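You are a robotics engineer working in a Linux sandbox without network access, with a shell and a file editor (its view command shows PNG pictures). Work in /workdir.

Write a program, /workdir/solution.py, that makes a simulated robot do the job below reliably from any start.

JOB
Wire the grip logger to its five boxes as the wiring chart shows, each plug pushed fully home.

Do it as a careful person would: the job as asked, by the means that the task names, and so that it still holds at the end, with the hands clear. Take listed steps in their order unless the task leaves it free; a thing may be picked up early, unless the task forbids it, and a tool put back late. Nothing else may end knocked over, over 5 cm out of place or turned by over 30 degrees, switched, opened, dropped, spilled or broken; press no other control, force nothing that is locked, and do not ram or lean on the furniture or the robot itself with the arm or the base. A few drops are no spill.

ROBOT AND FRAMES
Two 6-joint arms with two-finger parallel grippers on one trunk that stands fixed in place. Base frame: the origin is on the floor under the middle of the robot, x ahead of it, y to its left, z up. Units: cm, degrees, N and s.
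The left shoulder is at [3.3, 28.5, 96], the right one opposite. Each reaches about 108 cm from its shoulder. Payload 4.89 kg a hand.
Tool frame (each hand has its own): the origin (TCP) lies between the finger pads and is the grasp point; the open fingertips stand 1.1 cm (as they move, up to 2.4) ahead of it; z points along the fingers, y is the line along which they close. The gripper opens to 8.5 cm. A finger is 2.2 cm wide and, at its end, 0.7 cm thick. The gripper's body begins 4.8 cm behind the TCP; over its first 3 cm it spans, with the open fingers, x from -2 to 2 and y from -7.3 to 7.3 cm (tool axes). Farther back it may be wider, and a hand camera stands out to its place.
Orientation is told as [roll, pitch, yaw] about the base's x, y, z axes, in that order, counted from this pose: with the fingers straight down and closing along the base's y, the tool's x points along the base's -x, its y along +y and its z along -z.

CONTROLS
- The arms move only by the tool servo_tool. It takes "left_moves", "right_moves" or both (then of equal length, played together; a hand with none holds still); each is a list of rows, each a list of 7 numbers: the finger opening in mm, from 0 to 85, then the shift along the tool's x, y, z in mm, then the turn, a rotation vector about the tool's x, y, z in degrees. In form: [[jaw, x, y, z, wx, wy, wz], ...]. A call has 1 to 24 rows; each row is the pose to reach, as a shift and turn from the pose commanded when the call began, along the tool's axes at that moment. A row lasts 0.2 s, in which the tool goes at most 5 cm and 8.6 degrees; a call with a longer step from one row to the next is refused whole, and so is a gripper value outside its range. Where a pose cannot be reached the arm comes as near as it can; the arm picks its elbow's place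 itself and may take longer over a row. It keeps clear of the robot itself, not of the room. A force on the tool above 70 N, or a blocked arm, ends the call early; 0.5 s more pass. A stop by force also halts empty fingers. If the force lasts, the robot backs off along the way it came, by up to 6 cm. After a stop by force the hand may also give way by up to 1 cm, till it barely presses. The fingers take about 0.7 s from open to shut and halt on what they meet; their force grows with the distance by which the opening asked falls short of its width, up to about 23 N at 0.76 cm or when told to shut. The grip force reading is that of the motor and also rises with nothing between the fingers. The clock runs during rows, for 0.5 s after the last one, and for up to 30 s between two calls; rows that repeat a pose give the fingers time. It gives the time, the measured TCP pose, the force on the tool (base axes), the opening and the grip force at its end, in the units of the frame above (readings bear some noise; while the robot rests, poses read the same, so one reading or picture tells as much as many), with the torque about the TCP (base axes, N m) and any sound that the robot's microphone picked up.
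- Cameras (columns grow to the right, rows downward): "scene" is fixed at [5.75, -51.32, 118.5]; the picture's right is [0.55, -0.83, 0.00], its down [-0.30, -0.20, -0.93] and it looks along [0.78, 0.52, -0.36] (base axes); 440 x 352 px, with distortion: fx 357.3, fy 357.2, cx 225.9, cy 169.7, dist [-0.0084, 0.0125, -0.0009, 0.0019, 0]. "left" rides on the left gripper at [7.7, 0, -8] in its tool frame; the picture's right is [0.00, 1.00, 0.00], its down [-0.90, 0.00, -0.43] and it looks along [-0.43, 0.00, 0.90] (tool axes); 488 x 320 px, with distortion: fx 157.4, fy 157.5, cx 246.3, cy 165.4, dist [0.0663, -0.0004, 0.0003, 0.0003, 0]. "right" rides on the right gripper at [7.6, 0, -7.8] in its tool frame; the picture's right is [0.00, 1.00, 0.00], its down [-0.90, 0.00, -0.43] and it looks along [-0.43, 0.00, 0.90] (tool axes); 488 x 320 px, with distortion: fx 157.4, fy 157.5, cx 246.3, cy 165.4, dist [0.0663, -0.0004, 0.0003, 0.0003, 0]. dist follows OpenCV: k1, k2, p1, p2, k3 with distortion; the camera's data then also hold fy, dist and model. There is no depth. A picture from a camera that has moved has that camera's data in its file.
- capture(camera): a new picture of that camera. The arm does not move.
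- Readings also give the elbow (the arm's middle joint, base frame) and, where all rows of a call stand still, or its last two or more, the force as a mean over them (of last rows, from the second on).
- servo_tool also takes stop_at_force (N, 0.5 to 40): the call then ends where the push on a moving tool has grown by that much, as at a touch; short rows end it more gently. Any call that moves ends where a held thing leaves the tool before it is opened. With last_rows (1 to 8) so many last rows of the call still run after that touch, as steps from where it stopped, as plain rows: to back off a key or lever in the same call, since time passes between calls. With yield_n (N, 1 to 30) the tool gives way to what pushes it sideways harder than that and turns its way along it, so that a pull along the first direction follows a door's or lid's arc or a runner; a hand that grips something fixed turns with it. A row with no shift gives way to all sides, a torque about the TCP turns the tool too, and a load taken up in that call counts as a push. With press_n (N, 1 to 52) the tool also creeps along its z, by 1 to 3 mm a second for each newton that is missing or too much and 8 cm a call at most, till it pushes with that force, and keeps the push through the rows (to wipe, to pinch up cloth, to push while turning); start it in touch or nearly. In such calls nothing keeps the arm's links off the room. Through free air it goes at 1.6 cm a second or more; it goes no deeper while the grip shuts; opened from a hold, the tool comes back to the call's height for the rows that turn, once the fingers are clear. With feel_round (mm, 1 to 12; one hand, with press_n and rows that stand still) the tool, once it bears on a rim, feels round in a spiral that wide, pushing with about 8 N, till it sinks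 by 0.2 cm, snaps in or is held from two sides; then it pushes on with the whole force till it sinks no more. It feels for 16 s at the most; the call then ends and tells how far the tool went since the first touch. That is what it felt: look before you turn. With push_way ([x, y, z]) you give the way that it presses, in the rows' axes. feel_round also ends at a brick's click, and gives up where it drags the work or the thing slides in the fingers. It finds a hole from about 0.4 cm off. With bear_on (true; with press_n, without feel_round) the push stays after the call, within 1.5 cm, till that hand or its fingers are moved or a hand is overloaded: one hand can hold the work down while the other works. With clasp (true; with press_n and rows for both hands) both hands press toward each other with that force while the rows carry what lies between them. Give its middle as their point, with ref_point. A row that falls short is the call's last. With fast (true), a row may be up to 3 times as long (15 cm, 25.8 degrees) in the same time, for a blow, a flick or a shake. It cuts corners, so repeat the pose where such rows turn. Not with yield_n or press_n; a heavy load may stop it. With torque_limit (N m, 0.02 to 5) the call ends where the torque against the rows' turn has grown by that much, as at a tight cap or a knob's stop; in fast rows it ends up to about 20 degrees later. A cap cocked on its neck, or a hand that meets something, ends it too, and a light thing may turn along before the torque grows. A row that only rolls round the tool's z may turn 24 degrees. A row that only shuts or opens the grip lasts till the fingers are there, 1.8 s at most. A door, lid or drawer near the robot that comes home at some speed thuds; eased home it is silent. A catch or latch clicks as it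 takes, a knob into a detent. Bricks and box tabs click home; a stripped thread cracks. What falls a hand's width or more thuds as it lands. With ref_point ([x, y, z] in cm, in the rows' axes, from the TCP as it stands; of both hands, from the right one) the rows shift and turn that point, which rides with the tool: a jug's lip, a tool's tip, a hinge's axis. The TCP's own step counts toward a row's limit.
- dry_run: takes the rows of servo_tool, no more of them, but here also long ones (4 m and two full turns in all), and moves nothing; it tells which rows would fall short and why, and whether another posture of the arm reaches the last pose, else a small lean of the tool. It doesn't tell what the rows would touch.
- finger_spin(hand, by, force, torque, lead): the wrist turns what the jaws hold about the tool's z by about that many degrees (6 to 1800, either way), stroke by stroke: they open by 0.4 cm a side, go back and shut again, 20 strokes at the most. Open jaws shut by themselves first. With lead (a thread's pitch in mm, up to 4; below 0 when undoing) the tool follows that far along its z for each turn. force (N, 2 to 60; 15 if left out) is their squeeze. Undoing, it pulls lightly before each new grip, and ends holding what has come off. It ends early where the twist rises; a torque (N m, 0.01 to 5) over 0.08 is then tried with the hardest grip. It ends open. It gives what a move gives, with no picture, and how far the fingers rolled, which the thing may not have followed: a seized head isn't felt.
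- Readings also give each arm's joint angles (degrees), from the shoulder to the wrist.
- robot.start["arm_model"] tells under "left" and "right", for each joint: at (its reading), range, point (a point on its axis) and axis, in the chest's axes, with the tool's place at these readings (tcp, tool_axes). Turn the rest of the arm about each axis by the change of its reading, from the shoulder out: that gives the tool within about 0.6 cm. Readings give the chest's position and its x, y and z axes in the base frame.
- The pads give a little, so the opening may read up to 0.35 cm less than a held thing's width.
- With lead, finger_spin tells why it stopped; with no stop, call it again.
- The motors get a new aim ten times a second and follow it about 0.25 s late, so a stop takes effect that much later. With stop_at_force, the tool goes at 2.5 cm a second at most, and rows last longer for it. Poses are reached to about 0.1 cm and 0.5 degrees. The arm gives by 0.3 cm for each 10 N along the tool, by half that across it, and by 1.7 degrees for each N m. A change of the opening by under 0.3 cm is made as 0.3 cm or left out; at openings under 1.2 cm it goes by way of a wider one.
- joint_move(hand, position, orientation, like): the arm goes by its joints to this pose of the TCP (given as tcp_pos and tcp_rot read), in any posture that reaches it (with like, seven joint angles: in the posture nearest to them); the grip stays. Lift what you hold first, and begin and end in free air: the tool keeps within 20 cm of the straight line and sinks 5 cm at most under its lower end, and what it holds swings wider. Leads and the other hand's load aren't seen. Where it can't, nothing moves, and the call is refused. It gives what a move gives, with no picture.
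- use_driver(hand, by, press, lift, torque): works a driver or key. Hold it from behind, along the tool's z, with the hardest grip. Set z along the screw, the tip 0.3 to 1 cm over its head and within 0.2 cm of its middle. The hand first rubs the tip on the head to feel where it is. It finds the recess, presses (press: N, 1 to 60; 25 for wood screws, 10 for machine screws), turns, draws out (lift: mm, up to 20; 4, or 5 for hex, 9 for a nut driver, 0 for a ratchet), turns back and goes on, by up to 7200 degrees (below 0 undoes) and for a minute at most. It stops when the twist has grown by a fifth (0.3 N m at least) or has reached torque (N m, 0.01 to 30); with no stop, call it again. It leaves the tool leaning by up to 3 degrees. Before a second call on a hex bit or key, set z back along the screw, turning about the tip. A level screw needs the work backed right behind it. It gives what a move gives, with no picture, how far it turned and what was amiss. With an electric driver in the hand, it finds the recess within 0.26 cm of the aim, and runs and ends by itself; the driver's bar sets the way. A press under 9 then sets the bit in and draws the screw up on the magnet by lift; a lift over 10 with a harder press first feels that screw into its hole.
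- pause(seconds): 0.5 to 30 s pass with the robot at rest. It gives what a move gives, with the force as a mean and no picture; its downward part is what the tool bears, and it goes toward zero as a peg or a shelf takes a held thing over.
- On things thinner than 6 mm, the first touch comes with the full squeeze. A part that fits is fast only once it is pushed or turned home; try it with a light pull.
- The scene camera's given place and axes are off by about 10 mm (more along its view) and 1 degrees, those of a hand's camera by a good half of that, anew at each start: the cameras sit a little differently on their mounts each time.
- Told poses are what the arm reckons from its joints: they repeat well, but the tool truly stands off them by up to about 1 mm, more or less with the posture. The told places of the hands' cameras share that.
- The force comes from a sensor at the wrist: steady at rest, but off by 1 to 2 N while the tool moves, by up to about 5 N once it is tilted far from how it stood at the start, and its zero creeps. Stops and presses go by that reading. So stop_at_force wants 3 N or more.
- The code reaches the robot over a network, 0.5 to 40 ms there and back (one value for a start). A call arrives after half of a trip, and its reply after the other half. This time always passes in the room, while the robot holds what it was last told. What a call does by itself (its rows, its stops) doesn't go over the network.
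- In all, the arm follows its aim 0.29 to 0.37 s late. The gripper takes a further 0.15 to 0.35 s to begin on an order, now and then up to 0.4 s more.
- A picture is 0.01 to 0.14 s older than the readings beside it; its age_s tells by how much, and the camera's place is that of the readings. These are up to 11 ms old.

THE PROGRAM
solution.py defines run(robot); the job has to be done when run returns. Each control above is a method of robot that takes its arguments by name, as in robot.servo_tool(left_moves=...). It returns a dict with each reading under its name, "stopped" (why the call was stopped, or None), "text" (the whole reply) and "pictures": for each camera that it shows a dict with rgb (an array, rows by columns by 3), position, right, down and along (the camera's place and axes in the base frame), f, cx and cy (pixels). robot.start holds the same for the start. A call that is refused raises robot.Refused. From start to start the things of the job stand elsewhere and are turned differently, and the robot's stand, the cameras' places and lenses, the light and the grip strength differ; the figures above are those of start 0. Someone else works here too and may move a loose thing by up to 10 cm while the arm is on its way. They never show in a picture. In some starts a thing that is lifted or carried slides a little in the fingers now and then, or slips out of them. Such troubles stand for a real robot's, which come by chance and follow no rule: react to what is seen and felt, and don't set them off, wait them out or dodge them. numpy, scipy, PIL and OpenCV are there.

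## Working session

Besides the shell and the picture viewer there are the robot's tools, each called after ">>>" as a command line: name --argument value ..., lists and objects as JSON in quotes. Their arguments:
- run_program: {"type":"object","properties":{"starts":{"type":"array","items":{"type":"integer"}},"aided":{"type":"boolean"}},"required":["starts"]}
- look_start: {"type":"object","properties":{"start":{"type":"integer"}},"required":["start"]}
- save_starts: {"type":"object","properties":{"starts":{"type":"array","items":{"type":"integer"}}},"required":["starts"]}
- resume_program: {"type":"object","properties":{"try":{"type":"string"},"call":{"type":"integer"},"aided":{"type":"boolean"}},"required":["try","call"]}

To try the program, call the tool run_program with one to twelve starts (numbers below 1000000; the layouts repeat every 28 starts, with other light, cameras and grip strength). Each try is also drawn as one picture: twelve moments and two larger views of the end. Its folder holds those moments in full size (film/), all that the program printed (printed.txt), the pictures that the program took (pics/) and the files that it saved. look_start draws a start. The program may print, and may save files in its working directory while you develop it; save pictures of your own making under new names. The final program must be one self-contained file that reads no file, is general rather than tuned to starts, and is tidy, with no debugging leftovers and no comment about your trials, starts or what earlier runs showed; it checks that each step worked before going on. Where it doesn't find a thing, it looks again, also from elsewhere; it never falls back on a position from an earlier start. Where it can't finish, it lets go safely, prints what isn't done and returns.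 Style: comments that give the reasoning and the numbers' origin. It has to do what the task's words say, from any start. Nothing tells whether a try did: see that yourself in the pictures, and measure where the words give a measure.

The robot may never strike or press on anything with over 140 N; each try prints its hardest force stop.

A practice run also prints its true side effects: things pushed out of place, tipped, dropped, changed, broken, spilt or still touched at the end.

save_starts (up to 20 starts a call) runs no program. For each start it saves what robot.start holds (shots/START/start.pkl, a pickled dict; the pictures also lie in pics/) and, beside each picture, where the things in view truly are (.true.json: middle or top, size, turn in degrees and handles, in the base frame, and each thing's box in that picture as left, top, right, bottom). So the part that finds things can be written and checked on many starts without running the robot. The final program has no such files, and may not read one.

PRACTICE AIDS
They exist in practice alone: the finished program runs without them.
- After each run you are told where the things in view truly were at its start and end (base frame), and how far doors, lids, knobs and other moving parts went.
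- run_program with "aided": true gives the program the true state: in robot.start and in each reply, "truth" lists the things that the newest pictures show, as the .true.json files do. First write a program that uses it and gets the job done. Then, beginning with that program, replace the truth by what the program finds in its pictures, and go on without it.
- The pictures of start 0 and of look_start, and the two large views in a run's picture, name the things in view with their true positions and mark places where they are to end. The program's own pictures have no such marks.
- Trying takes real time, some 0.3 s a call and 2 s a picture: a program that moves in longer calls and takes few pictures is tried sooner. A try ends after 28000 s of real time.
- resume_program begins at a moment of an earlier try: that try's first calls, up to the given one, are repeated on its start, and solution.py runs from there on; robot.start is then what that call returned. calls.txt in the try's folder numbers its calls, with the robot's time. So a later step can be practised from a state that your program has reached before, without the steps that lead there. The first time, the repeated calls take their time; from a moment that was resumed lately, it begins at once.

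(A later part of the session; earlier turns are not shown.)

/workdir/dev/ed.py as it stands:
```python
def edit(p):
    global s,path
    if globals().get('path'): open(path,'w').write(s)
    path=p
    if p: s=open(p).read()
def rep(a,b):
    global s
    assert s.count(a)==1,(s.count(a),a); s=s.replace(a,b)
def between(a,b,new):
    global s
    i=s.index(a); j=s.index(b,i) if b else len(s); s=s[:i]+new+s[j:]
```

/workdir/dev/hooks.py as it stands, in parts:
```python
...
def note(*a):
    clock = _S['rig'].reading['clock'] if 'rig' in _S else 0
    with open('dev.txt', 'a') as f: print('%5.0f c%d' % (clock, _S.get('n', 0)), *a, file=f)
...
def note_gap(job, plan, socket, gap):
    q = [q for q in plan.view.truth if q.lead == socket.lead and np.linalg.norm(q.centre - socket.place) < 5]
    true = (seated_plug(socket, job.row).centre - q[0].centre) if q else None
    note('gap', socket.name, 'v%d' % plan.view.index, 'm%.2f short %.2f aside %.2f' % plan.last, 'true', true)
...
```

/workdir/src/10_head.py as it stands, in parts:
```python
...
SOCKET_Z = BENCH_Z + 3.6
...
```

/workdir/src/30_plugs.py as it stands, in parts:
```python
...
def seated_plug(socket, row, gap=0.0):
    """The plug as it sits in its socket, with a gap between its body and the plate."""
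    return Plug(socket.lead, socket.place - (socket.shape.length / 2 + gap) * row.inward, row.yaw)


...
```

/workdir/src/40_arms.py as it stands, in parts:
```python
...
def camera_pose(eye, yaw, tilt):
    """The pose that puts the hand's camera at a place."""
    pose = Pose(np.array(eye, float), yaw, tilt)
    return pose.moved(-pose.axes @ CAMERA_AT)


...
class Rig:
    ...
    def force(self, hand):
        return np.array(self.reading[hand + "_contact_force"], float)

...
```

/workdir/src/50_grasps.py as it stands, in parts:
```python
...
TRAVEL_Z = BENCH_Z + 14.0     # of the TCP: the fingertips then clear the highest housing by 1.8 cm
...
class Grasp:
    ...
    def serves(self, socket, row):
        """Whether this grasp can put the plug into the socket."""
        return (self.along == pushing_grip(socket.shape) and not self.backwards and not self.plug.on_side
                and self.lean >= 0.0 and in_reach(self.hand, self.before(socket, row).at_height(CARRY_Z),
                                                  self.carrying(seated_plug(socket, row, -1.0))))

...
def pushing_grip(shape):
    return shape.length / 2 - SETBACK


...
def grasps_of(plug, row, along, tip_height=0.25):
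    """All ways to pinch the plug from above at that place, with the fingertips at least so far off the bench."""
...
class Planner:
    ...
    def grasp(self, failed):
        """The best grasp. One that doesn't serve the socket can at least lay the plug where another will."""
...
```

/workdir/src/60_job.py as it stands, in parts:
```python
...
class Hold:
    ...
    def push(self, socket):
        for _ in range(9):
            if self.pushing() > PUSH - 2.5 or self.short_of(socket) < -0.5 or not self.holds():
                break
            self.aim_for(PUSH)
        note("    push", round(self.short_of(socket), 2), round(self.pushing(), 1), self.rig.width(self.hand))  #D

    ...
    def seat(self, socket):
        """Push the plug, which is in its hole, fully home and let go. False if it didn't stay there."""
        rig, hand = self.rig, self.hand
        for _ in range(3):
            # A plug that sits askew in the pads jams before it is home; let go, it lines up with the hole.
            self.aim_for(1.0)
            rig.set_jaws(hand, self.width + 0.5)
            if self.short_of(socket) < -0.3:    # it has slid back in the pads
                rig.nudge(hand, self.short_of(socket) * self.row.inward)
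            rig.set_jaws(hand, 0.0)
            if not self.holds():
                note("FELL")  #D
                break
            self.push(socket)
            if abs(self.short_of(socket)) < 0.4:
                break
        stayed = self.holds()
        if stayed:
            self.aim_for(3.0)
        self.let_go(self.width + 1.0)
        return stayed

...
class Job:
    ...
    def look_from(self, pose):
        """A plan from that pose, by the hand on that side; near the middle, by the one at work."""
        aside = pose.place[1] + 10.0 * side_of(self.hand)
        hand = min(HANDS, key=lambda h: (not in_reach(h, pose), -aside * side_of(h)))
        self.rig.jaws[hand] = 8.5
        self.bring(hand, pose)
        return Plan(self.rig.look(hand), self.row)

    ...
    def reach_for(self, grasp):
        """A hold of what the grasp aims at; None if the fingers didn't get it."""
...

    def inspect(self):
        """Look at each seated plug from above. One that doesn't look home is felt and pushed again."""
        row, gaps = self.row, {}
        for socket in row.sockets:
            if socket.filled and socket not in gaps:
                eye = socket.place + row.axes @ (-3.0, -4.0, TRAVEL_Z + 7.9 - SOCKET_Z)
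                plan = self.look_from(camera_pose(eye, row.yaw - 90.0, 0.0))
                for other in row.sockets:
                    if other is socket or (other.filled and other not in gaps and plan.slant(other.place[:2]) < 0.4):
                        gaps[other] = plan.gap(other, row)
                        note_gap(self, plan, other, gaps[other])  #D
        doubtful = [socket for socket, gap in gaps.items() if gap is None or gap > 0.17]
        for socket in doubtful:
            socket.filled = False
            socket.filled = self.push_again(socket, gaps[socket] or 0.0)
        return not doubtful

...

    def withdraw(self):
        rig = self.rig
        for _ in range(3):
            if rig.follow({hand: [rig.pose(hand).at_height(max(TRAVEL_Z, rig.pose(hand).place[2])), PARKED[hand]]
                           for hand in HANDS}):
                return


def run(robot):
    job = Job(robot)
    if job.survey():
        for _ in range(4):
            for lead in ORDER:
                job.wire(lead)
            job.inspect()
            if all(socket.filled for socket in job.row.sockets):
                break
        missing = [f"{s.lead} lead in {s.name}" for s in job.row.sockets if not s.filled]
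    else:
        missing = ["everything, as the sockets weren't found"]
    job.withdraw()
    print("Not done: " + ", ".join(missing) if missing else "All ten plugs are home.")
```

View /workdir/view/a.png

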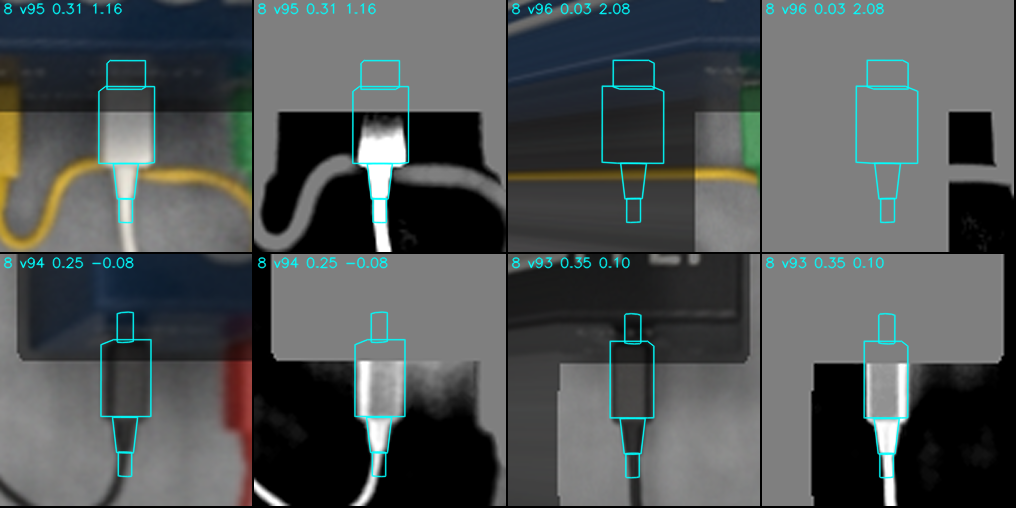

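```bash
cd /workdir && export OMP_NUM_THREADS=1 OPENBLAS_NUM_THREADS=1; cp -r src dev/src_v3; cat > /tmp/e.py <<'EOF'
exec(open('/workdir/dev/ed.py').read())
edit('/workdir/src/60_job.py')
between('''    def inspect(self):''','''    def withdraw(self):''','''    def looks_home(self, socket):
        eye = socket.place + self.row.axes @ (-3.0, -4.0, TRAVEL_Z + 7.9 - SOCKET_Z)
        plan = self.look_from(camera_pose(eye, self.row.yaw - 90.0, 0.0))
        gap = plan.gap(socket, self.row)
        note_gap(self, plan, socket, gap)  #D
        return gap is not None and gap < 0.3

    def press_again(self, socket):
        """Feel that a plug is still in its socket and push it home, as later leads have tugged at its cord."""
        note("TASK", socket.lead, socket.place, 0, "AGAIN " + socket.name)  #D
        socket.filled = False
        plug = seated_plug(socket, self.row)
        grasps = [g for g in grasps_of(plug, self.row, pushing_grip(plug.shape)) if g.serves(socket, self.row)]
        hold = grasps and self.reach_for(min(grasps, key=lambda grasp: grasp.cost))
        if hold:
            hold.unloaded = self.rig.force(hold.hand)
            hold.push(socket)
        # Where a cord lies in the fingers' way, a look has to do.
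        socket.filled = hold.seat(socket) if hold else self.looks_home(socket)

''')
rep('''            job.inspect()
''','''            for socket in job.row.sockets:
                if socket.filled:
                    job.press_again(socket)
''')
rep('''        for _ in range(3):
            # A plug that sits askew''','''        for _ in range(5):
            # A plug that sits askew''')
edit(None)
EOF
python3 /tmp/e.py; python3 dev/build.py dev; for s in 3 8; do timeout 280 python3 dev/mock.py $s 2>&1 | tail -2 & done; wait; cat dev/story.py
```

```text
1642 lines
All ten plugs are home.
clock 647.3000000000029 calls 559 views 113
All ten plugs are home.
clock 644.6000000000031 calls 563 views 114
import sys,re,glob
# one line per attempt
runs=[r.split('/')[-1] for a in sys.argv[1:] for r in sorted(glob.glob('/workdir/runs/'+a+'*'))]
for run in runs:
    print('==',run); cur=''; gaps=''
    for l in open('/workdir/runs/'+run+'/dev.txt'):
        l=re.sub(r'\s+',' ',l.strip()).replace('[ ','[').replace(' ]',']'); w=l.split(' ')
        if len(w)<3: continue
        k=w[2]; v=re.search(r' (v\d+)',l); v=v.group(1) if v else ''
        off=re.search(r'off \[(\S+) (\S+) (\S+)\] dyaw (\S+) pitch (\S+)',l)
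        odd=off and (abs(float(off[4]))>3 or abs(float(off[5]))>2); off='(%.1f%s)'%(float(off[1]),' y%s p%s'%(off[4],off[5]) if odd else '') if off else ''
        F=re.search(r'F \[(\S+) (\S+) (\S+)\] w (\S+)',l)
        if k=='TASK':
            if cur: print(cur)
            m=re.search(r'TASK (\w+) \[(\S+) (\S+) \S+\] (.*)',l); cur='%s %s %s(%.0f,%.0f) %s:'%(w[0],w[1],m[1][0],float(m[2]),float(m[3]),m[4].replace('FINGER','F'))
        elif k=='stock': last=v
        elif k=='measure':
            m=re.search(r'n(\d) m(\S+)/\S+ p(\S+) l(\S+)( S)?(?: \| true p(\S+) d \[(\S+) (\S+) (\S+)\] y(\S+))?',l)
            if m[1]!='3' or float(m[3]) or float(m[4]) or m[5] or (m[6] and (abs(float(m[6]))>2 or abs(float(m[9]))>.15 or abs(float(m[10]))>8)): cur+=' <n%s m%s p%s l%.1f%s%s>'%(m[1],m[2],m[3],float(m[4]),m[5] or '',' t%s dz%.1f y%s'%(m[6],float(m[9]),m[10]) if m[6] else '')
        elif k=='pick':
            a,b=' '.join(w[3:]).split('|'); cur+=' '+last+' '+a.replace('yaw','').replace(' t6','').strip()+(' {%s}'%' '.join(x.split(':')[1] for x in b.split()) if ':0' not in b.split()[0] else '')
        elif k=='down' and float(F[3])>4: cur+=' downF%s'%F[3]
        elif k=='shut': cur+=' w%s%s'%(F[4],off)
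        elif k=='before': cur+=' b%s'%off
        elif k=='push': cur+=' P%s/%.0f'%(w[3],float(w[4]))
        elif k=='pull': cur+=' %.0fN'%float(w[4])
        elif k=='lay': m=re.search(r'\[(\S+) (\S+) \S+\] (\S+) (\S+)',l); cur+=' lay(%.0f,%.0f,%s%s)'%(float(m[1]),float(m[2]),m[3],' roll'+m[4] if float(m[4]) else '')
        elif k=='gap':
            m=re.search(r'gap (.*) v\d+ m(\S+) short (\S+) aside (\S+) true (.*)',l); t=m[5].strip('[').split(' ')[0]
            cur+=('\n  gaps' if 'gaps' not in cur else '')+' %s:%s/%s/%s'%(m[1][:2]+m[1][-1],m[2],m[3],t)
        elif k=='STOP': cur+=' STOP:'+l.split(':',1)[-1][:22]
        elif k=='SEATED': cur+=' OK'
        elif k=='TEXT' and 'thud' in l: cur+=' thud'
        elif k.isupper() and k!='TEXT': cur+=' '+k+(' '+v if v else '')
        elif k in ('Traceback','File') or 'Error' in l: print(l)
    print(cur)
```

>>> run_program --starts '[4,16,17,18,21,22,23,24,25,26,27,28]' --aided true

```text
start 4: the program ran to its end; ended at 949 s after 563 calls; force stops 0; side effects: none; picture: runs/014_start4/film.png
truly, at the start (base frame, cm): black lead middle [76.5, -0.4, 74.2]; black plug middle [67.7, -5.0, 74.6], turned 83.0 degrees; black plug middle [69.2, 6.4, 74.6], turned 83.0 degrees; red lead middle [81.0, 24.1, 74.3]; red plug middle [70.6, 22.1, 74.7], turned 54.0 degrees; red plug middle [77.4, 31.3, 74.7], turned 54.0 degrees; yellow lead middle [82.6, -9.8, 74.3]; yellow plug middle [75.2, -13.0, 74.7], turned 88.0 degrees; yellow plug middle [77.8, -0.5, 74.7], turned 81.0 degrees; white lead middle [78.5, -51.6, 74.2]; white plug middle [68.9, -53.6, 74.5], turned 66.0 degrees; white plug middle [73.5, -43.2, 74.5], turned 66.0 degrees; green lead middle [79.3, -23.4, 74.2];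 green plug middle [71.7, -29.4, 74.6], turned 92.0 degrees; green plug middle [71.2, -18.0, 74.6], turned 92.0 degrees
truly, at the end (base frame, cm): black lead middle [76.4, 13.3, 75.3]; black plug middle [85.1, 1.8, 77.6], turned -90.0 degrees; black plug middle [85.1, 24.5, 77.6], turned -90.0 degrees; red lead middle [76.6, 5.6, 75.8]; red plug middle [85.9, -2.6, 77.6], turned -90.0 degrees; red plug middle [85.9, 12.5, 77.6], turned -90.0 degrees; yellow lead middle [76.4, -16.9, 75.9]; yellow plug middle [85.9, -25.5, 77.6], turned -90.0 degrees; yellow plug middle [85.9, -7.0, 77.6], turned -90.0 degrees; white lead middle [75.6, -23.7, 75.8]; white plug middle [85.0, -35.6, 77.6], turned -90.0 degrees; white plug middle [85.0, -11.4, 77.6], turned -90.0 degrees; green lead middle [77.2, -30.6, 75.2]; green plug middle [85.2, -45.5, 77.6], turned -90.0 degrees; green plug middle [85.2, -15.8, 77.6], turned -90.0 degrees
All ten plugs are home.

start 16: the program ran to its end; ended at 1081 s after 610 calls; force stops 0; side effects: none; picture: runs/014_start16/film.png
truly, at the start (base frame, cm): black lead middle [74.5, 23.0, 74.2]; black plug middle [66.8, 16.7, 74.6], turned 94.0 degrees; black plug middle [65.9, 28.0, 74.6], turned 94.0 degrees; red lead middle [83.7, 39.0, 74.5]; red plug middle [77.1, 36.2, 74.8], turned 105.0 degrees; red plug middle [75.6, 47.4, 74.7], turned 108.0 degrees; yellow lead middle [82.9, 5.1, 74.3]; yellow plug middle [78.4, -2.5, 74.7], turned 92.0 degrees; yellow plug middle [78.0, 8.9, 74.7], turned 92.0 degrees; white lead middle [75.6, -23.2, 74.3]; white plug middle [72.7, -32.6, 74.5], turned 128.0 degrees; white plug middle [65.8, -23.6, 74.5], turned 128.0 degrees; green lead middle [76.1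, -14.3, 74.3]; green plug middle [66.9, -17.1, 74.7], turned 71.0 degrees; green plug middle [70.3, -6.0, 74.6], turned 72.0 degrees
truly, at the end (base frame, cm): black lead middle [77.8, 26.6, 75.5]; black plug middle [85.1, 16.8, 77.6], turned -90.0 degrees; black plug middle [85.1, 39.5, 77.6], turned -90.0 degrees; red lead middle [76.0, 19.1, 75.5]; red plug middle [85.9, 12.4, 77.6], turned -90.0 degrees; red plug middle [85.9, 27.5, 77.6], turned -90.0 degrees; yellow lead middle [76.3, -0.5, 75.7]; yellow plug middle [85.9, -10.5, 77.6], turned -90.0 degrees; yellow plug middle [85.9, 8.0, 77.6], turned -90.0 degrees; white lead middle [76.1, -9.1, 75.6]; white plug middle [85.0, -20.5, 77.6], turned -90.0 degrees; white plug middle [85.1, 3.6, 77.6], turned -90.0 degrees; green lead middle [78.1, -15.2, 76.0]; green plug middle [85.2, -30.6, 77.6], turned -90.0 degrees; green plug middle [85.3, -0.8, 77.6], turned -90.0 degrees
All ten plugs are home.

start 17: the program ran to its end; ended at 914 s after 542 calls; force stops 0; side effects: none; picture: runs/014_start17/film.png
truly, at the start (base frame, cm): black lead middle [82.2, 13.1, 74.2]; black plug middle [79.5, 8.5, 74.6], turned 108.0 degrees; black plug middle [75.9, 19.3, 74.6], turned 108.0 degrees; red lead middle [85.8, 41.6, 74.3]; red plug middle [78.4, 33.3, 74.7], turned 108.0 degrees; red plug middle [74.9, 44.2, 74.7], turned 108.0 degrees; yellow lead middle [79.7, -3.5, 74.3]; yellow plug middle [72.0, -11.3, 74.7], turned 104.0 degrees; yellow plug middle [69.3, -0.2, 74.7], turned 104.0 degrees; white lead middle [82.8, -40.8, 74.3]; white plug middle [82.6, -53.1, 74.5], turned 117.0 degrees; white plug middle [77.3, -43.0, 74.6], turned 118.0 degrees; green lead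 middle [76.8, -19.5, 74.2]; green plug middle [71.7, -27.7, 74.6], turned 112.0 degrees; green plug middle [67.5, -17.1, 74.6], turned 112.0 degrees
truly, at the end (base frame, cm): black lead middle [77.4, 17.5, 75.7]; black plug middle [85.1, 6.8, 77.6], turned -90.0 degrees; black plug middle [85.1, 29.5, 77.6], turned -90.0 degrees; red lead middle [75.3, 10.0, 75.4]; red plug middle [85.9, 2.4, 77.6], turned -90.0 degrees; red plug middle [85.9, 17.5, 77.6], turned -90.0 degrees; yellow lead middle [76.4, -11.5, 75.3]; yellow plug middle [85.9, -20.5, 77.6], turned -90.0 degrees; yellow plug middle [85.9, -2.0, 77.6], turned -90.0 degrees; white lead middle [75.6, -18.9, 75.4]; white plug middle [85.0, -30.5, 77.6], turned -90.0 degrees; white plug middle [85.1, -6.4, 77.6], turned -90.0 degrees; green lead middle [77.1, -25.7, 75.3]; green plug middle [85.2, -40.5, 77.6], turned -90.0 degrees; green plug middle [85.3, -10.8, 77.6], turned -90.0 degrees
All ten plugs are home.

start 18: the program ran to its end; ended at 910 s after 550 calls; force stops 0; side effects: none; picture: runs/014_start18/film.png
truly, at the start (base frame, cm): black lead middle [77.5, 8.0, 74.2]; black plug middle [71.7, -0.1, 74.6], turned 109.0 degrees; black plug middle [67.9, 10.7, 74.6], turned 109.0 degrees; red lead middle [81.7, 23.2, 74.3]; red plug middle [72.6, 16.8, 74.7], turned 94.0 degrees; red plug middle [71.7, 28.2, 74.7], turned 95.0 degrees; yellow lead middle [82.6, -9.7, 74.6]; yellow plug middle [75.2, -13.2, 74.7], turned 67.0 degrees; yellow plug middle [79.6, -2.7, 74.7], turned 67.0 degrees; white lead middle [82.8, -43.8, 74.3]; white plug middle [82.9, -55.0, 74.5], turned 116.0 degrees; white plug middle [77.4, -44.4, 75.0], turned 113.0 degrees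; green lead middle [78.0, -23.1, 74.2]; green plug middle [73.1, -31.4, 74.6], turned 113.0 degrees; green plug middle [68.6, -21.0, 74.6], turned 113.0 degrees
truly, at the end (base frame, cm): black lead middle [76.7, 13.3, 75.5]; black plug middle [85.1, 1.8, 77.6], turned -90.0 degrees; black plug middle [85.1, 24.5, 77.6], turned -90.0 degrees; red lead middle [75.4, 4.8, 75.4]; red plug middle [85.9, -2.6, 77.6], turned -91.0 degrees; red plug middle [85.9, 12.5, 77.6], turned -90.0 degrees; yellow lead middle [79.0, -12.6, 76.6]; yellow plug middle [85.9, -25.5, 77.6], turned -90.0 degrees; yellow plug middle [85.9, -7.0, 77.6], turned -90.0 degrees; white lead middle [75.5, -24.1, 75.6]; white plug middle [85.0, -35.5, 77.6], turned -90.0 degrees; white plug middle [85.0, -11.4, 77.6], turned -90.0 degrees; green lead middle [78.1, -30.5, 76.4]; green plug middle [85.2, -45.5, 77.6], turned -90.0 degrees; green plug middle [85.2, -15.8, 77.6], turned -90.0 degrees
All ten plugs are home.

start 21: the program ran to its end; ended at 1013 s after 574 calls; force stops 0; side effects: none; picture: runs/014_start21/film.png
truly, at the start (base frame, cm): black lead middle [73.4, 5.8, 74.3]; black plug middle [65.5, -0.3, 74.6], turned 91.0 degrees; black plug middle [65.3, 11.1, 74.6], turned 91.0 degrees; red lead middle [78.3, 31.7, 74.3]; red plug middle [69.4, 25.1, 74.7], turned 96.0 degrees; red plug middle [68.2, 36.4, 74.7], turned 96.0 degrees; yellow lead middle [76.8, -3.7, 74.3]; yellow plug middle [66.8, -8.0, 74.7], turned 82.0 degrees; yellow plug middle [68.4, 3.3, 74.7], turned 82.0 degrees; white lead middle [81.6, -37.1, 74.2]; white plug middle [77.4, -42.1, 74.5], turned 107.0 degrees; white plug middle [74.1, -31.2, 74.5], turned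 107.0 degrees; green lead middle [82.2, -20.3, 75.0]; green plug middle [82.7, -25.6, 74.6], turned 121.0 degrees; green plug middle [76.9, -15.8, 74.6], turned 121.0 degrees
truly, at the end (base frame, cm): black lead middle [80.0, 11.7, 76.2]; black plug middle [85.1, 6.8, 77.6], turned -90.0 degrees; red lead middle [75.3, 9.8, 75.4]; red plug middle [85.9, 2.4, 77.6], turned -90.0 degrees; red plug middle [85.9, 17.5, 77.6], turned -90.0 degrees; yellow lead middle [76.2, -10.6, 75.2]; yellow plug middle [85.9, -20.5, 77.6], turned -90.0 degrees; yellow plug middle [85.9, -2.0, 77.6], turned -90.0 degrees; white lead middle [76.9, -18.8, 75.8]; white plug middle [85.0, -30.6, 77.6], turned -90.0 degrees; white plug middle [85.1, -6.4, 77.6], turned -90.0 degrees; green lead middle [82.3, -27.4, 77.0]; green plug middle [85.2, -40.6, 77.6], turned -90.0 degrees; green plug middle [85.2, -10.8, 77.6], turned -90.0 degrees
All ten plugs are home.

start 22: the program ran to its end; ended at 862 s after 513 calls; force stops 0; side effects: none; picture: runs/014_start22/film.png
truly, at the start (base frame, cm): black lead middle [81.5, 13.7, 74.2]; black plug middle [77.0, 5.3, 74.6], turned 119.0 degrees; black plug middle [71.4, 15.3, 74.6], turned 119.0 degrees; red lead middle [83.2, 31.5, 74.3]; red plug middle [75.8, 34.3, 74.7], turned 59.0 degrees; red plug middle [81.7, 44.1, 74.7], turned 59.0 degrees; yellow lead middle [82.4, -4.8, 74.3]; yellow plug middle [75.9, -11.6, 74.7], turned 95.0 degrees; yellow plug middle [74.9, -0.3, 74.7], turned 95.0 degrees; white lead middle [77.1, -45.2, 74.2]; white plug middle [67.6, -47.6, 74.5], turned 69.0 degrees; white plug middle [71.7, -36.9, 74.5], turned 69.0 degrees; green lead middle [80.6, -25.0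, 74.2]; green plug middle [73.1, -30.6, 74.6], turned 90.0 degrees; green plug middle [72.5, -19.3, 74.6], turned 91.0 degrees
truly, at the end (base frame, cm): black lead middle [76.6, 18.3, 75.3]; black plug middle [85.1, 6.8, 77.6], turned -90.0 degrees; black plug middle [85.1, 29.5, 77.6], turned -90.0 degrees; red lead middle [76.7, 9.0, 75.6]; red plug middle [85.9, 2.4, 77.6], turned -90.0 degrees; red plug middle [85.9, 17.5, 77.6], turned -90.0 degrees; yellow lead middle [76.4, -11.2, 75.5]; yellow plug middle [85.9, -20.5, 77.6], turned -90.0 degrees; yellow plug middle [85.9, -2.0, 77.6], turned -90.0 degrees; white lead middle [76.3, -18.4, 75.6]; white plug middle [85.0, -30.6, 77.6], turned -90.0 degrees; white plug middle [85.1, -6.4, 77.6], turned -90.0 degrees; green lead middle [77.6, -25.6, 75.2]; green plug middle [85.2, -40.5, 77.6], turned -90.0 degrees; green plug middle [85.3, -10.8, 77.6], turned -90.0 degrees
All ten plugs are home.

start 23: the program ran to its end; ended at 1781 s after 970 calls; force stops 0; side effects: none; picture: runs/014_start23/film.png
truly, at the start (base frame, cm): black lead middle [76.6, 2.5, 74.6]; black plug middle [70.1, -7.0, 74.6], turned 88.0 degrees; black plug middle [70.2, 4.3, 75.1], turned 87.0 degrees; red lead middle [81.2, 23.4, 74.3]; red plug middle [71.3, 18.2, 74.7], turned 87.0 degrees; red plug middle [71.9, 29.6, 74.7], turned 87.0 degrees; yellow lead middle [82.3, -8.8, 74.3]; yellow plug middle [73.6, -12.0, 74.7], turned 58.0 degrees; yellow plug middle [79.6, -2.3, 74.7], turned 58.0 degrees; white lead middle [76.3, -41.7, 74.2]; white plug middle [70.1, -49.3, 74.5], turned 105.0 degrees; white plug middle [67.1, -38.3, 74.5], turned 105.0 degrees; green lead middle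 [75.3, -28.0, 74.2]; green plug middle [67.1, -33.1, 74.6], turned 86.0 degrees; green plug middle [67.8, -21.8, 74.6], turned 86.0 degrees
truly, at the end (base frame, cm): black lead middle [76.5, 13.3, 76.0]; black plug middle [85.1, 1.8, 77.6], turned -90.0 degrees; black plug middle [85.1, 24.5, 77.6], turned -90.0 degrees; red lead middle [78.2, 8.5, 75.6]; red plug middle [85.9, -2.6, 77.6], turned -90.0 degrees; red plug middle [85.9, 12.5, 77.6], turned -90.0 degrees; yellow lead middle [77.7, -15.3, 75.8]; yellow plug middle [85.9, -25.5, 77.6], turned -90.0 degrees; yellow plug middle [85.9, -7.0, 77.6], turned -90.0 degrees; white lead middle [76.4, -23.3, 75.5]; white plug middle [85.1, -35.5, 77.6], turned -90.0 degrees; white plug middle [85.1, -11.4, 77.6], turned -90.0 degrees; green lead middle [77.1, -30.7, 75.4]; green plug middle [85.3, -45.5, 77.6], turned -90.0 degrees; green plug middle [85.3, -15.8, 77.6], turned -90.0 degrees
All ten plugs are home.

start 24: the program ran to its end; ended at 1007 s after 581 calls; force stops 0; side effects: none; picture: runs/014_start24/film.png
truly, at the start (base frame, cm): black lead middle [76.8, 12.1, 74.4]; black plug middle [67.9, 4.3, 74.6], turned 62.0 degrees; black plug middle [72.4, 17.9, 74.9], turned 41.0 degrees; red lead middle [89.1, 44.8, 74.3]; red plug middle [79.5, 39.1, 74.7], turned 90.0 degrees; red plug middle [79.4, 50.5, 74.7], turned 90.0 degrees; yellow lead middle [85.6, -4.1, 78.4]; yellow plug middle [78.5, -4.1, 74.7], turned 76.0 degrees; yellow plug middle [81.2, 7.0, 74.7], turned 76.0 degrees; white lead middle [81.7, -40.4, 74.2]; white plug middle [73.8, -46.2, 74.5], turned 91.0 degrees; white plug middle [73.6, -34.8, 74.5], turned 91.0 degrees; green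 lead middle [77.3, -15.2, 74.2]; green plug middle [68.5, -19.3, 74.6], turned 79.0 degrees; green plug middle [70.6, -8.1, 74.6], turned 79.0 degrees
truly, at the end (base frame, cm): black lead middle [79.5, 24.5, 75.9]; black plug middle [85.1, 11.8, 77.6], turned -90.0 degrees; black plug middle [85.1, 34.5, 77.6], turned -90.0 degrees; red lead middle [79.7, 19.0, 75.5]; red plug middle [85.9, 7.4, 77.6], turned -90.0 degrees; red plug middle [85.9, 22.5, 77.6], turned -90.0 degrees; yellow lead middle [80.8, -6.8, 78.2]; yellow plug middle [85.9, -15.5, 77.6], turned -90.0 degrees; yellow plug middle [85.9, 3.0, 77.6], turned 20.0 degrees; white lead middle [76.5, -13.4, 75.6]; white plug middle [85.0, -25.6, 77.6], turned -90.0 degrees; white plug middle [85.1, -1.4, 77.6], turned -90.0 degrees; green lead middle [77.1, -20.7, 75.3]; green plug middle [85.2, -35.6, 77.6], turned -90.0 degrees; green plug middle [85.2, -5.8, 77.6], turned -90.0 degrees
All ten plugs are home.

start 25: the program ran to its end; ended at 920 s after 549 calls; force stops 0; side effects: none; picture: runs/014_start25/film.png
truly, at the start (base frame, cm): black lead middle [74.8, 12.8, 74.7]; black plug middle [67.9, 5.3, 74.6], turned 96.0 degrees; black plug middle [66.7, 16.6, 74.6], turned 96.0 degrees; red lead middle [78.8, 43.8, 74.3]; red plug middle [71.5, 35.4, 74.7], turned 108.0 degrees; red plug middle [67.9, 46.2, 74.7], turned 108.0 degrees; yellow lead middle [82.3, 0.6, 74.3]; yellow plug middle [74.2, -4.2, 74.7], turned 82.0 degrees; yellow plug middle [75.8, 7.1, 74.7], turned 82.0 degrees; white lead middle [78.7, -29.2, 74.2]; white plug middle [75.0, -38.4, 74.5], turned 122.0 degrees; white plug middle [68.9, -28.7, 74.5], turned 122.0 degrees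; green lead middle [80.6, -15.0, 74.2]; green plug middle [73.4, -21.5, 74.6], turned 96.0 degrees; green plug middle [72.2, -10.1, 74.6], turned 96.0 degrees
truly, at the end (base frame, cm): black lead middle [76.6, 23.2, 75.6]; black plug middle [85.1, 11.8, 77.6], turned -90.0 degrees; black plug middle [85.1, 34.5, 77.6], turned -90.0 degrees; red lead middle [74.9, 15.3, 75.4]; red plug middle [85.9, 7.4, 77.6], turned -90.0 degrees; red plug middle [85.9, 22.5, 77.6], turned -90.0 degrees; yellow lead middle [76.7, -6.7, 75.3]; yellow plug middle [85.9, -15.5, 77.6], turned -90.0 degrees; yellow plug middle [85.9, 3.0, 77.6], turned -90.0 degrees; white lead middle [76.3, -13.3, 75.5]; white plug middle [85.0, -25.5, 77.6], turned -90.0 degrees; white plug middle [85.1, -1.4, 77.6], turned -90.0 degrees; green lead middle [77.1, -20.7, 75.4]; green plug middle [85.2, -35.5, 77.6], turned -90.0 degrees; green plug middle [85.3, -5.8, 77.6], turned -90.0 degrees
All ten plugs are home.

start 26: the program ran to its end; ended at 967 s after 565 calls; force stops 0; side effects: none; picture: runs/014_start26/film.png
truly, at the start (base frame, cm): black lead middle [77.8, -7.8, 74.2]; black plug middle [69.3, -12.9, 74.6], turned 85.0 degrees; black plug middle [70.2, -1.5, 74.6], turned 85.0 degrees; red lead middle [83.1, 18.5, 74.3]; red plug middle [76.3, 11.9, 74.7], turned 97.0 degrees; red plug middle [75.0, 23.3, 74.7], turned 97.0 degrees; yellow lead middle [85.4, -8.3, 78.0]; yellow plug middle [80.1, -18.9, 74.7], turned 106.0 degrees; yellow plug middle [77.0, -7.9, 74.7], turned 106.0 degrees; white lead middle [78.9, -51.0, 74.2]; white plug middle [70.3, -55.9, 74.5], turned 84.0 degrees; white plug middle [71.4, -44.5, 74.5], turned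 84.0 degrees; green lead middle [78.4, -28.4, 74.2]; green plug middle [74.0, -37.0, 74.6], turned 117.0 degrees; green plug middle [68.9, -26.8, 74.6], turned 117.0 degrees
truly, at the end (base frame, cm): black lead middle [78.6, 6.1, 75.7]; black plug middle [85.1, -3.2, 77.6], turned -90.0 degrees; black plug middle [85.1, 19.5, 77.6], turned -90.0 degrees; red lead middle [77.0, 1.5, 76.9]; red plug middle [85.9, -7.6, 77.6], turned -90.0 degrees; red plug middle [85.9, 7.5, 77.6], turned -90.0 degrees; yellow lead middle [79.6, -19.5, 79.1]; yellow plug middle [85.9, -30.5, 77.6], turned -90.0 degrees; yellow plug middle [85.9, -12.0, 77.6], turned -90.0 degrees; white lead middle [76.4, -28.3, 75.5]; white plug middle [85.0, -40.5, 77.6], turned -90.0 degrees; white plug middle [85.0, -16.4, 77.6], turned -90.0 degrees; green lead middle [78.1, -35.6, 75.1]; green plug middle [85.2, -50.5, 77.6], turned -90.0 degrees; green plug middle [85.2, -20.8, 77.6], turned -90.0 degrees
All ten plugs are home.

start 27: the program ran to its end; ended at 922 s after 539 calls; force stops 0; side effects: none; picture: runs/014_start27/film.png
truly, at the start (base frame, cm): black lead middle [79.6, 18.8, 74.2]; black plug middle [70.7, 14.4, 74.6], turned 81.0 degrees; black plug middle [72.4, 25.7, 74.6], turned 81.0 degrees; red lead middle [86.7, 43.0, 74.3]; red plug middle [81.0, 33.5, 74.7], turned 118.0 degrees; red plug middle [75.5, 43.5, 74.7], turned 119.0 degrees; yellow lead middle [84.8, 2.4, 77.7]; yellow plug middle [79.6, -8.2, 74.7], turned 114.0 degrees; yellow plug middle [74.8, 2.0, 74.7], turned 115.0 degrees; white lead middle [75.3, -37.4, 74.2]; white plug middle [70.5, -46.0, 74.5], turned 115.0 degrees; white plug middle [65.6, -35.7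, 74.5], turned 115.0 degrees; green lead middle [79.8, -7.5, 74.2]; green plug middle [73.3, -14.7, 74.6], turned 102.0 degrees; green plug middle [70.8, -3.6, 74.6], turned 103.0 degrees
truly, at the end (base frame, cm): black lead middle [76.9, 18.0, 75.3]; black plug middle [85.1, 6.8, 77.6], turned -90.0 degrees; black plug middle [85.1, 29.5, 77.6], turned -90.0 degrees; red lead middle [75.4, 9.8, 75.4]; red plug middle [85.9, 2.4, 77.6], turned -90.0 degrees; red plug middle [85.9, 17.4, 77.6], turned -90.0 degrees; yellow lead middle [77.1, -10.5, 79.3]; yellow plug middle [85.9, -20.5, 77.6], turned -90.0 degrees; yellow plug middle [85.9, -2.0, 77.6], turned -90.0 degrees; white lead middle [76.4, -18.3, 75.5]; white plug middle [85.0, -30.5, 77.6], turned -90.0 degrees; white plug middle [85.1, -6.4, 77.6], turned -90.0 degrees; green lead middle [76.4, -25.4, 75.2]; green plug middle [85.2, -40.5, 77.6], turned -90.0 degrees; green plug middle [85.2, -10.8, 77.6], turned -90.0 degrees
All ten plugs are home.

start 28: the program ran to its end; ended at 3007 s after 1648 calls; force stops 0; side effects: none; picture: runs/014_start28/film.png
truly, at the start (base frame, cm): black lead middle [76.2, 17.5, 74.2]; black plug middle [67.5, 12.8, 74.6], turned 83.0 degrees; black plug middle [68.9, 24.2, 74.6], turned 83.0 degrees; red lead middle [86.4, 30.6, 77.6]; red plug middle [77.2, 25.2, 74.7], turned 84.0 degrees; red plug middle [78.3, 36.5, 74.7], turned 84.0 degrees; yellow lead middle [79.4, -1.2, 74.3]; yellow plug middle [71.3, -8.5, 74.7], turned 101.0 degrees; yellow plug middle [69.2, 2.7, 74.7], turned 101.0 degrees; white lead middle [82.8, -38.5, 74.2]; white plug middle [81.0, -46.6, 74.5], turned 97.0 degrees; white plug middle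 [79.1, -33.9, 74.5], turned 84.0 degrees; green lead middle [79.3, -15.4, 74.2]; green plug middle [76.0, -24.5, 74.6], turned 124.0 degrees; green plug middle [69.6, -15.1, 74.6], turned 124.0 degrees
truly, at the end (base frame, cm): black lead middle [77.6, 17.8, 77.5]; black plug middle [85.1, 6.8, 77.6], turned -91.0 degrees; black plug middle [85.0, 28.5, 77.3], turned 111.0 degrees; red lead middle [76.5, 13.6, 76.9]; red plug middle [85.9, 2.4, 77.6], turned 90.0 degrees; red plug middle [85.9, 17.5, 77.6], turned 136.0 degrees; yellow lead middle [76.1, -11.4, 75.3]; yellow plug middle [85.9, -20.5, 77.6], turned -90.0 degrees; yellow plug middle [85.9, -2.0, 77.6], turned -90.0 degrees; white lead middle [76.0, -18.5, 75.5]; white plug middle [85.0, -30.5, 77.6], turned -90.0 degrees; white plug middle [85.0, -6.4, 77.6], turned -90.0 degrees; green lead middle [79.4, -24.6, 76.0]; green plug middle [85.2, -40.5, 77.6], turned -90.0 degrees; green plug middle [85.3, -10.8, 77.6], turned -90.0 degrees
Not done: black lead in SUPPLY
```

```bash
cd /workdir; cat > dev/st.sh <<'EOF'
python3 /workdir/dev/story.py "$@" | grep -v "^  gaps" | grep -vE "AGAIN [A-Z ]+: w1\.[0-9]+(\((0\.[5-9]|1\.[0-2])[^)]*\))? P-?0\.[0-2][0-9]?/2[0-9] P-?0\.[0-2][0-9]?/2[0-9]$" | sed -E 's/ P[-0-9.]+\/2[0-9] -[2-9]N P[-0-9.]+\/2[0-9] P(-?0\.[0-2][0-9]?)\/2[0-9] OK/ ok/; s/STOP: it sank and bears aga //g; s/STOP: the force on the tool/Fstop/g; s/STOP: the held thing left t/left/g' | cut -c1-230
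EOF
bash dev/st.sh 014_start28 | tail -n +8 | head -70
```

```text
366 c196 w(71,-31) 178 VIDEO: v52 R 171 a-0.6 D/6 w1.73(0.7) b(0.8) ok
429 c227 w(77,-36) -141 CAMERA: v58 R -141 a-0.6 D w1.73(0.9) b(0.9) ok
481 c258 b(69,24) 173 SUPPLY: v64 L 169 a-0.6 D/5 w1.32(0.9) b(0.8) ok
538 c291 b(67,13) 175 POWER: v70 L -184 a-0.6 D w1.27(1.0) b(0.8) ok
593 c323 r(78,25) 173 CH A: v76 L -6 a0.5 B {25^ 1 2 28^ 5+12 3} w1.52(0.6 y179 p0) lay(74,10,40)
631 c341 r(73,10) -85 CH A: <n3 m0.80 p0 l0.0 t0 dz0.1 y-178> v82 L -84 a-0.4 D w1.52(2.6 y180 p0) b(2.4 y179 p2) P0.28/14 -5N P-0.1/25 P-0.08/25 OK
687 c377 r(81,26) 34 LEFT F: <n3 m0.71 p0 l0.0 t0 dz0.1 y175> v88 L 35 a1.5 {14^ 5^ 3^ 25^ 10+7 9} Fstop
708 c390 r(82,25) 34 LEFT F: <n3 m0.70 p0 l0.0 t0 dz0.1 y165> v92 L 35 a-0.4 D {3^ 8^ 14 13^ 18 8} w1.48(0.6 y49 p0) b(1.3 y94 p-1) P-0.3/23 -4N P-0.3/24 P-0.31/25 OK
756 c422 b(87,30) 0 AGAIN SUPPLY: downF5. w0.0(0.6 y-2 p5)
769 c431 r(87,18) 0 AGAIN LEFT F: w1.48(2.0 y-131 p1) P-0.04/25 P-0.05/26
807 c457 r(87,2) 0 AGAIN CH A: w1.52(2.4 y179 p0) P-0.06/24 P-0.09/25
921 c537 g(86,-40) 0 AGAIN NETWORK: w1.52(0.9) P-0.13/26 P-0.14/26 NOTFOUND
958 c561 b(0,0) 0 DRAW: v111 L 15 a-3.0 {8^ 14 13^ 18 8} w1.27(2.4 y-15 p4) NOTFOUND
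996 c580 b(0,0) 0 DRAW: v118 L 75 a-3.0 {8^ 14 13^ 18 8} w0.25 lay(72,19,75) Fstop SNAGGED v121 NOTFOUND
1049 c604 b(0,0) 0 DRAW: v126 L 15 a-3.0 {8^ 14 13^ 18 8} w1.2(2.2 y168 p-1) NOTFOUND
1090 c623 b(0,0) 0 DRAW: v133 L 15 a-3.0 {8^ 14 13^ 18 8} w1.25(2.1 y168 p-1) NOTFOUND
1128 c642 b(0,0) 0 DRAW: v140 L 15 a-3.0 {8^ 14 13^ 18 8} w1.2(2.3 y168 p-1) NOTFOUND
1170 c661 b(0,0) 0 DRAW: v147 L 15 a-3.0 {8^ 14 13^ 18 8} w1.25(2.2 y169 p0) NOTFOUND
1208 c680 b(0,0) 0 DRAW: v154 L 15 a-3.0 {8^ 14 13^ 18 8} w1.25(2.2 y170 p0) NOTFOUND
1246 c699 b(0,0) 0 DRAW: v161 L 15 a-3.0 {8^ 14 13^ 18 8} w1.2(2.2 y170 p0) NOTFOUND
1286 c718 b(0,0) 0 DRAW: v168 L 15 a-3.0 {8^ 14 13^ 18 8} w1.2(2.2 y169 p0) NOTFOUND
1325 c737 b(0,0) 0 DRAW: v175 L 30 a-3.0 {8^ 14 13^ 18 8} w0.35(4.0 y154 p-1) lay(72,25,30) Fstop SNAGGED v178 NOTFOUND
1376 c760 b(0,0) 0 DRAW: v183 L 15 a-3.0 {8^ 14 13^ 18 8} w1.27(2.2 y168 p-1) NOTFOUND
1421 c779 b(0,0) 0 DRAW: v190 L 15 a-3.0 {8^ 14 13^ 18 8} w1.27(2.2 y168 p-1)
1444 c788 r(87,18) 0 AGAIN LEFT F: w1.48(2.2 y-144 p0) P-0.07/25 P-0.07/23
1482 c814 r(87,2) 0 AGAIN CH A: w1.52(2.3 y-179 p0) P-0.11/23 P-0.11/24
1593 c892 g(86,-40) 0 AGAIN NETWORK: w1.52(1.0) P-0.02/23 P-0.13/24 NOTFOUND
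1630 c915 b(0,0) 0 DRAW: v206 L 0 a-3.0 {8^ 14 13^ 18 8} w0.33 lay(66,12,0) Fstop SNAGGED v209 NOTFOUND
1682 c938 b(0,0) 0 DRAW: v214 L 15 a-3.0 {8^ 14 13^ 18 8} w1.27(2.1 y168 p-3) NOTFOUND
1722 c957 b(0,0) 0 DRAW: v221 L 15 a-3.0 {8^ 14 13^ 18 8} w1.27(2.1 y173 p3) NOTFOUND
1762 c976 b(0,0) 0 DRAW: v228 L 15 a-3.0 {8^ 14 13^ 18 8} w1.27(2.1 y173 p3) NOTFOUND
1802 c995 b(0,0) 0 DRAW: v235 L 15 a-3.0 {8^ 14 13^ 18 8} w0.75(2.3 y174 p4) lay(72,28,15) Fstop NOTFOUND
1843 c1015 b(0,0) 0 DRAW: v242 L 15 a-3.0 {8^ 14 13^ 18 8} w1.25(2.2 y172 p2) NOTFOUND
1882 c1034 b(0,0) 0 DRAW: v249 L 15 a-3.0 {8^ 14 13^ 18 8} w1.25(2.1 y172 p3) NOTFOUND
1922 c1053 b(0,0) 0 DRAW: v256 L 15 a-3.0 {8^ 14 13^ 18 8} w1.68(2.0 y172 p3) NOTFOUND
1963 c1072 b(0,0) 0 DRAW: v263 L 15 a-3.0 {8^ 14 13^ 18 8} w0.72(2.3 y174 p3) lay(72,28,15) Fstop NOTFOUND
2007 c1092 b(0,0) 0 DRAW: v270 L 15 a-3.0 {8^ 14 13^ 18 8} w0.72(2.3 y173 p2) lay(72,28,15) Fstop NOTFOUND
2050 c1112 b(0,0) 0 DRAW: v277 L 15 a-3.0 {8^ 14 13^ 18 8} w0.2(3.4 y172 p1) lay(72,27,15) Fstop SNAGGED v280 Fstop NOTFOUND
2093 c1134 b(0,0) 0 DRAW: v285 L 15 a-3.0 {8^ 14 13^ 18 8} w0.28(3.6 y171 p-2) lay(72,27,15) Fstop SNAGGED v288 Fstop
2122 c1146 r(87,18) 0 AGAIN LEFT F: w1.52(2.2 y-154 p0) P-0.11/23 P-0.14/25
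2158 c1172 r(87,2) 0 AGAIN CH A: w1.52(2.4 y180 p0) P-0.08/22 P-0.17/22
2270 c1251 g(86,-40) 0 AGAIN NETWORK: w1.52(1.0) P-0.04/25 P-0.03/25 NOTFOUND
2308 c1274 b(0,0) 0 DRAW: v302 L 15 a-3.0 {8^ 14 13^ 18 8} w0.33(4.6 y178 p-3) lay(72,24,15) Fstop SNAGGED v305 NOTFOUND
2353 c1297 b(0,0) 0 DRAW: v310 L 30 a-3.0 {8^ 14 13^ 18 8} w0.28 lay(72,21,30) Fstop SNAGGED v313 NOTFOUND
2400 c1320 b(0,0) 0 DRAW: v318 L 30 a-3.0 {8^ 14 13^ 18 8} w0.28 lay(69,24,30) Fstop SNAGGED v321 NOTFOUND
2445 c1343 b(0,0) 0 DRAW: v326 L 30 a-3.0 {8^ 14 13^ 18 8} w0.33 lay(72,21,30) Fstop SNAGGED v329 NOTFOUND
2492 c1366 b(0,0) 0 DRAW: v334 L 15 a-3.0 {8^ 14 13^ 18 8} w0.33(3.9 y179 p-4) lay(72,25,15) Fstop SNAGGED v337 NOTFOUND
2541 c1389 b(0,0) 0 DRAW: v342 L 0 a-3.0 {8^ 14 13^ 18 8} w0.28(3.7 y-166 p-4) lay(72,25,0) Fstop SNAGGED v345 Fstop NOTFOUND
2588 c1411 b(0,0) 0 DRAW: v350 L 0 a-3.0 {8^ 14 13^ 18 8} w0.28(3.7 y-165 p-4) lay(72,25,0) Fstop SNAGGED v353 Fstop NOTFOUND
2632 c1433 b(0,0) 0 DRAW: v358 L 0 a-3.0 {8^ 14 13^ 18 8} w0.68(2.5 y-172 p0) lay(72,28,0) Fstop NOTFOUND
2675 c1453 b(0,0) 0 DRAW: v365 L 0 a-3.0 {8^ 14 13^ 18 8} w0.2(4.0 y-167 p-2) lay(72,25,0) Fstop SNAGGED v368 Fstop NOTFOUND
2721 c1475 b(0,0) 0 DRAW: v373 L 0 a-3.0 {8^ 14 13^ 18 8} w0.25(3.6 y-159 p-3) lay(72,25,0) Fstop SNAGGED v376 Fstop NOTFOUND
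2766 c1497 b(0,0) 0 DRAW: v381 L 0 a-3.0 {8^ 14 13^ 18 8} w0.33(4.1 y-160 p-3) lay(72,25,0) Fstop SNAGGED v384 NOTFOUND
2809 c1520 b(0,0) 0 DRAW: v389 L 0 a-3.0 {8^ 14 13^ 18 8} w0.65(2.8 y-163 p-1) lay(72,28,0) Fstop
2836 c1530 r(87,18) 0 AGAIN LEFT F: w1.52(2.3 y-155 p0) P-0.02/22 P-0.12/23
2874 c1556 r(87,2) 0 AGAIN CH A: w1.52(2.4 y-180 p0) P-0.1/24 P-0.11/24
```

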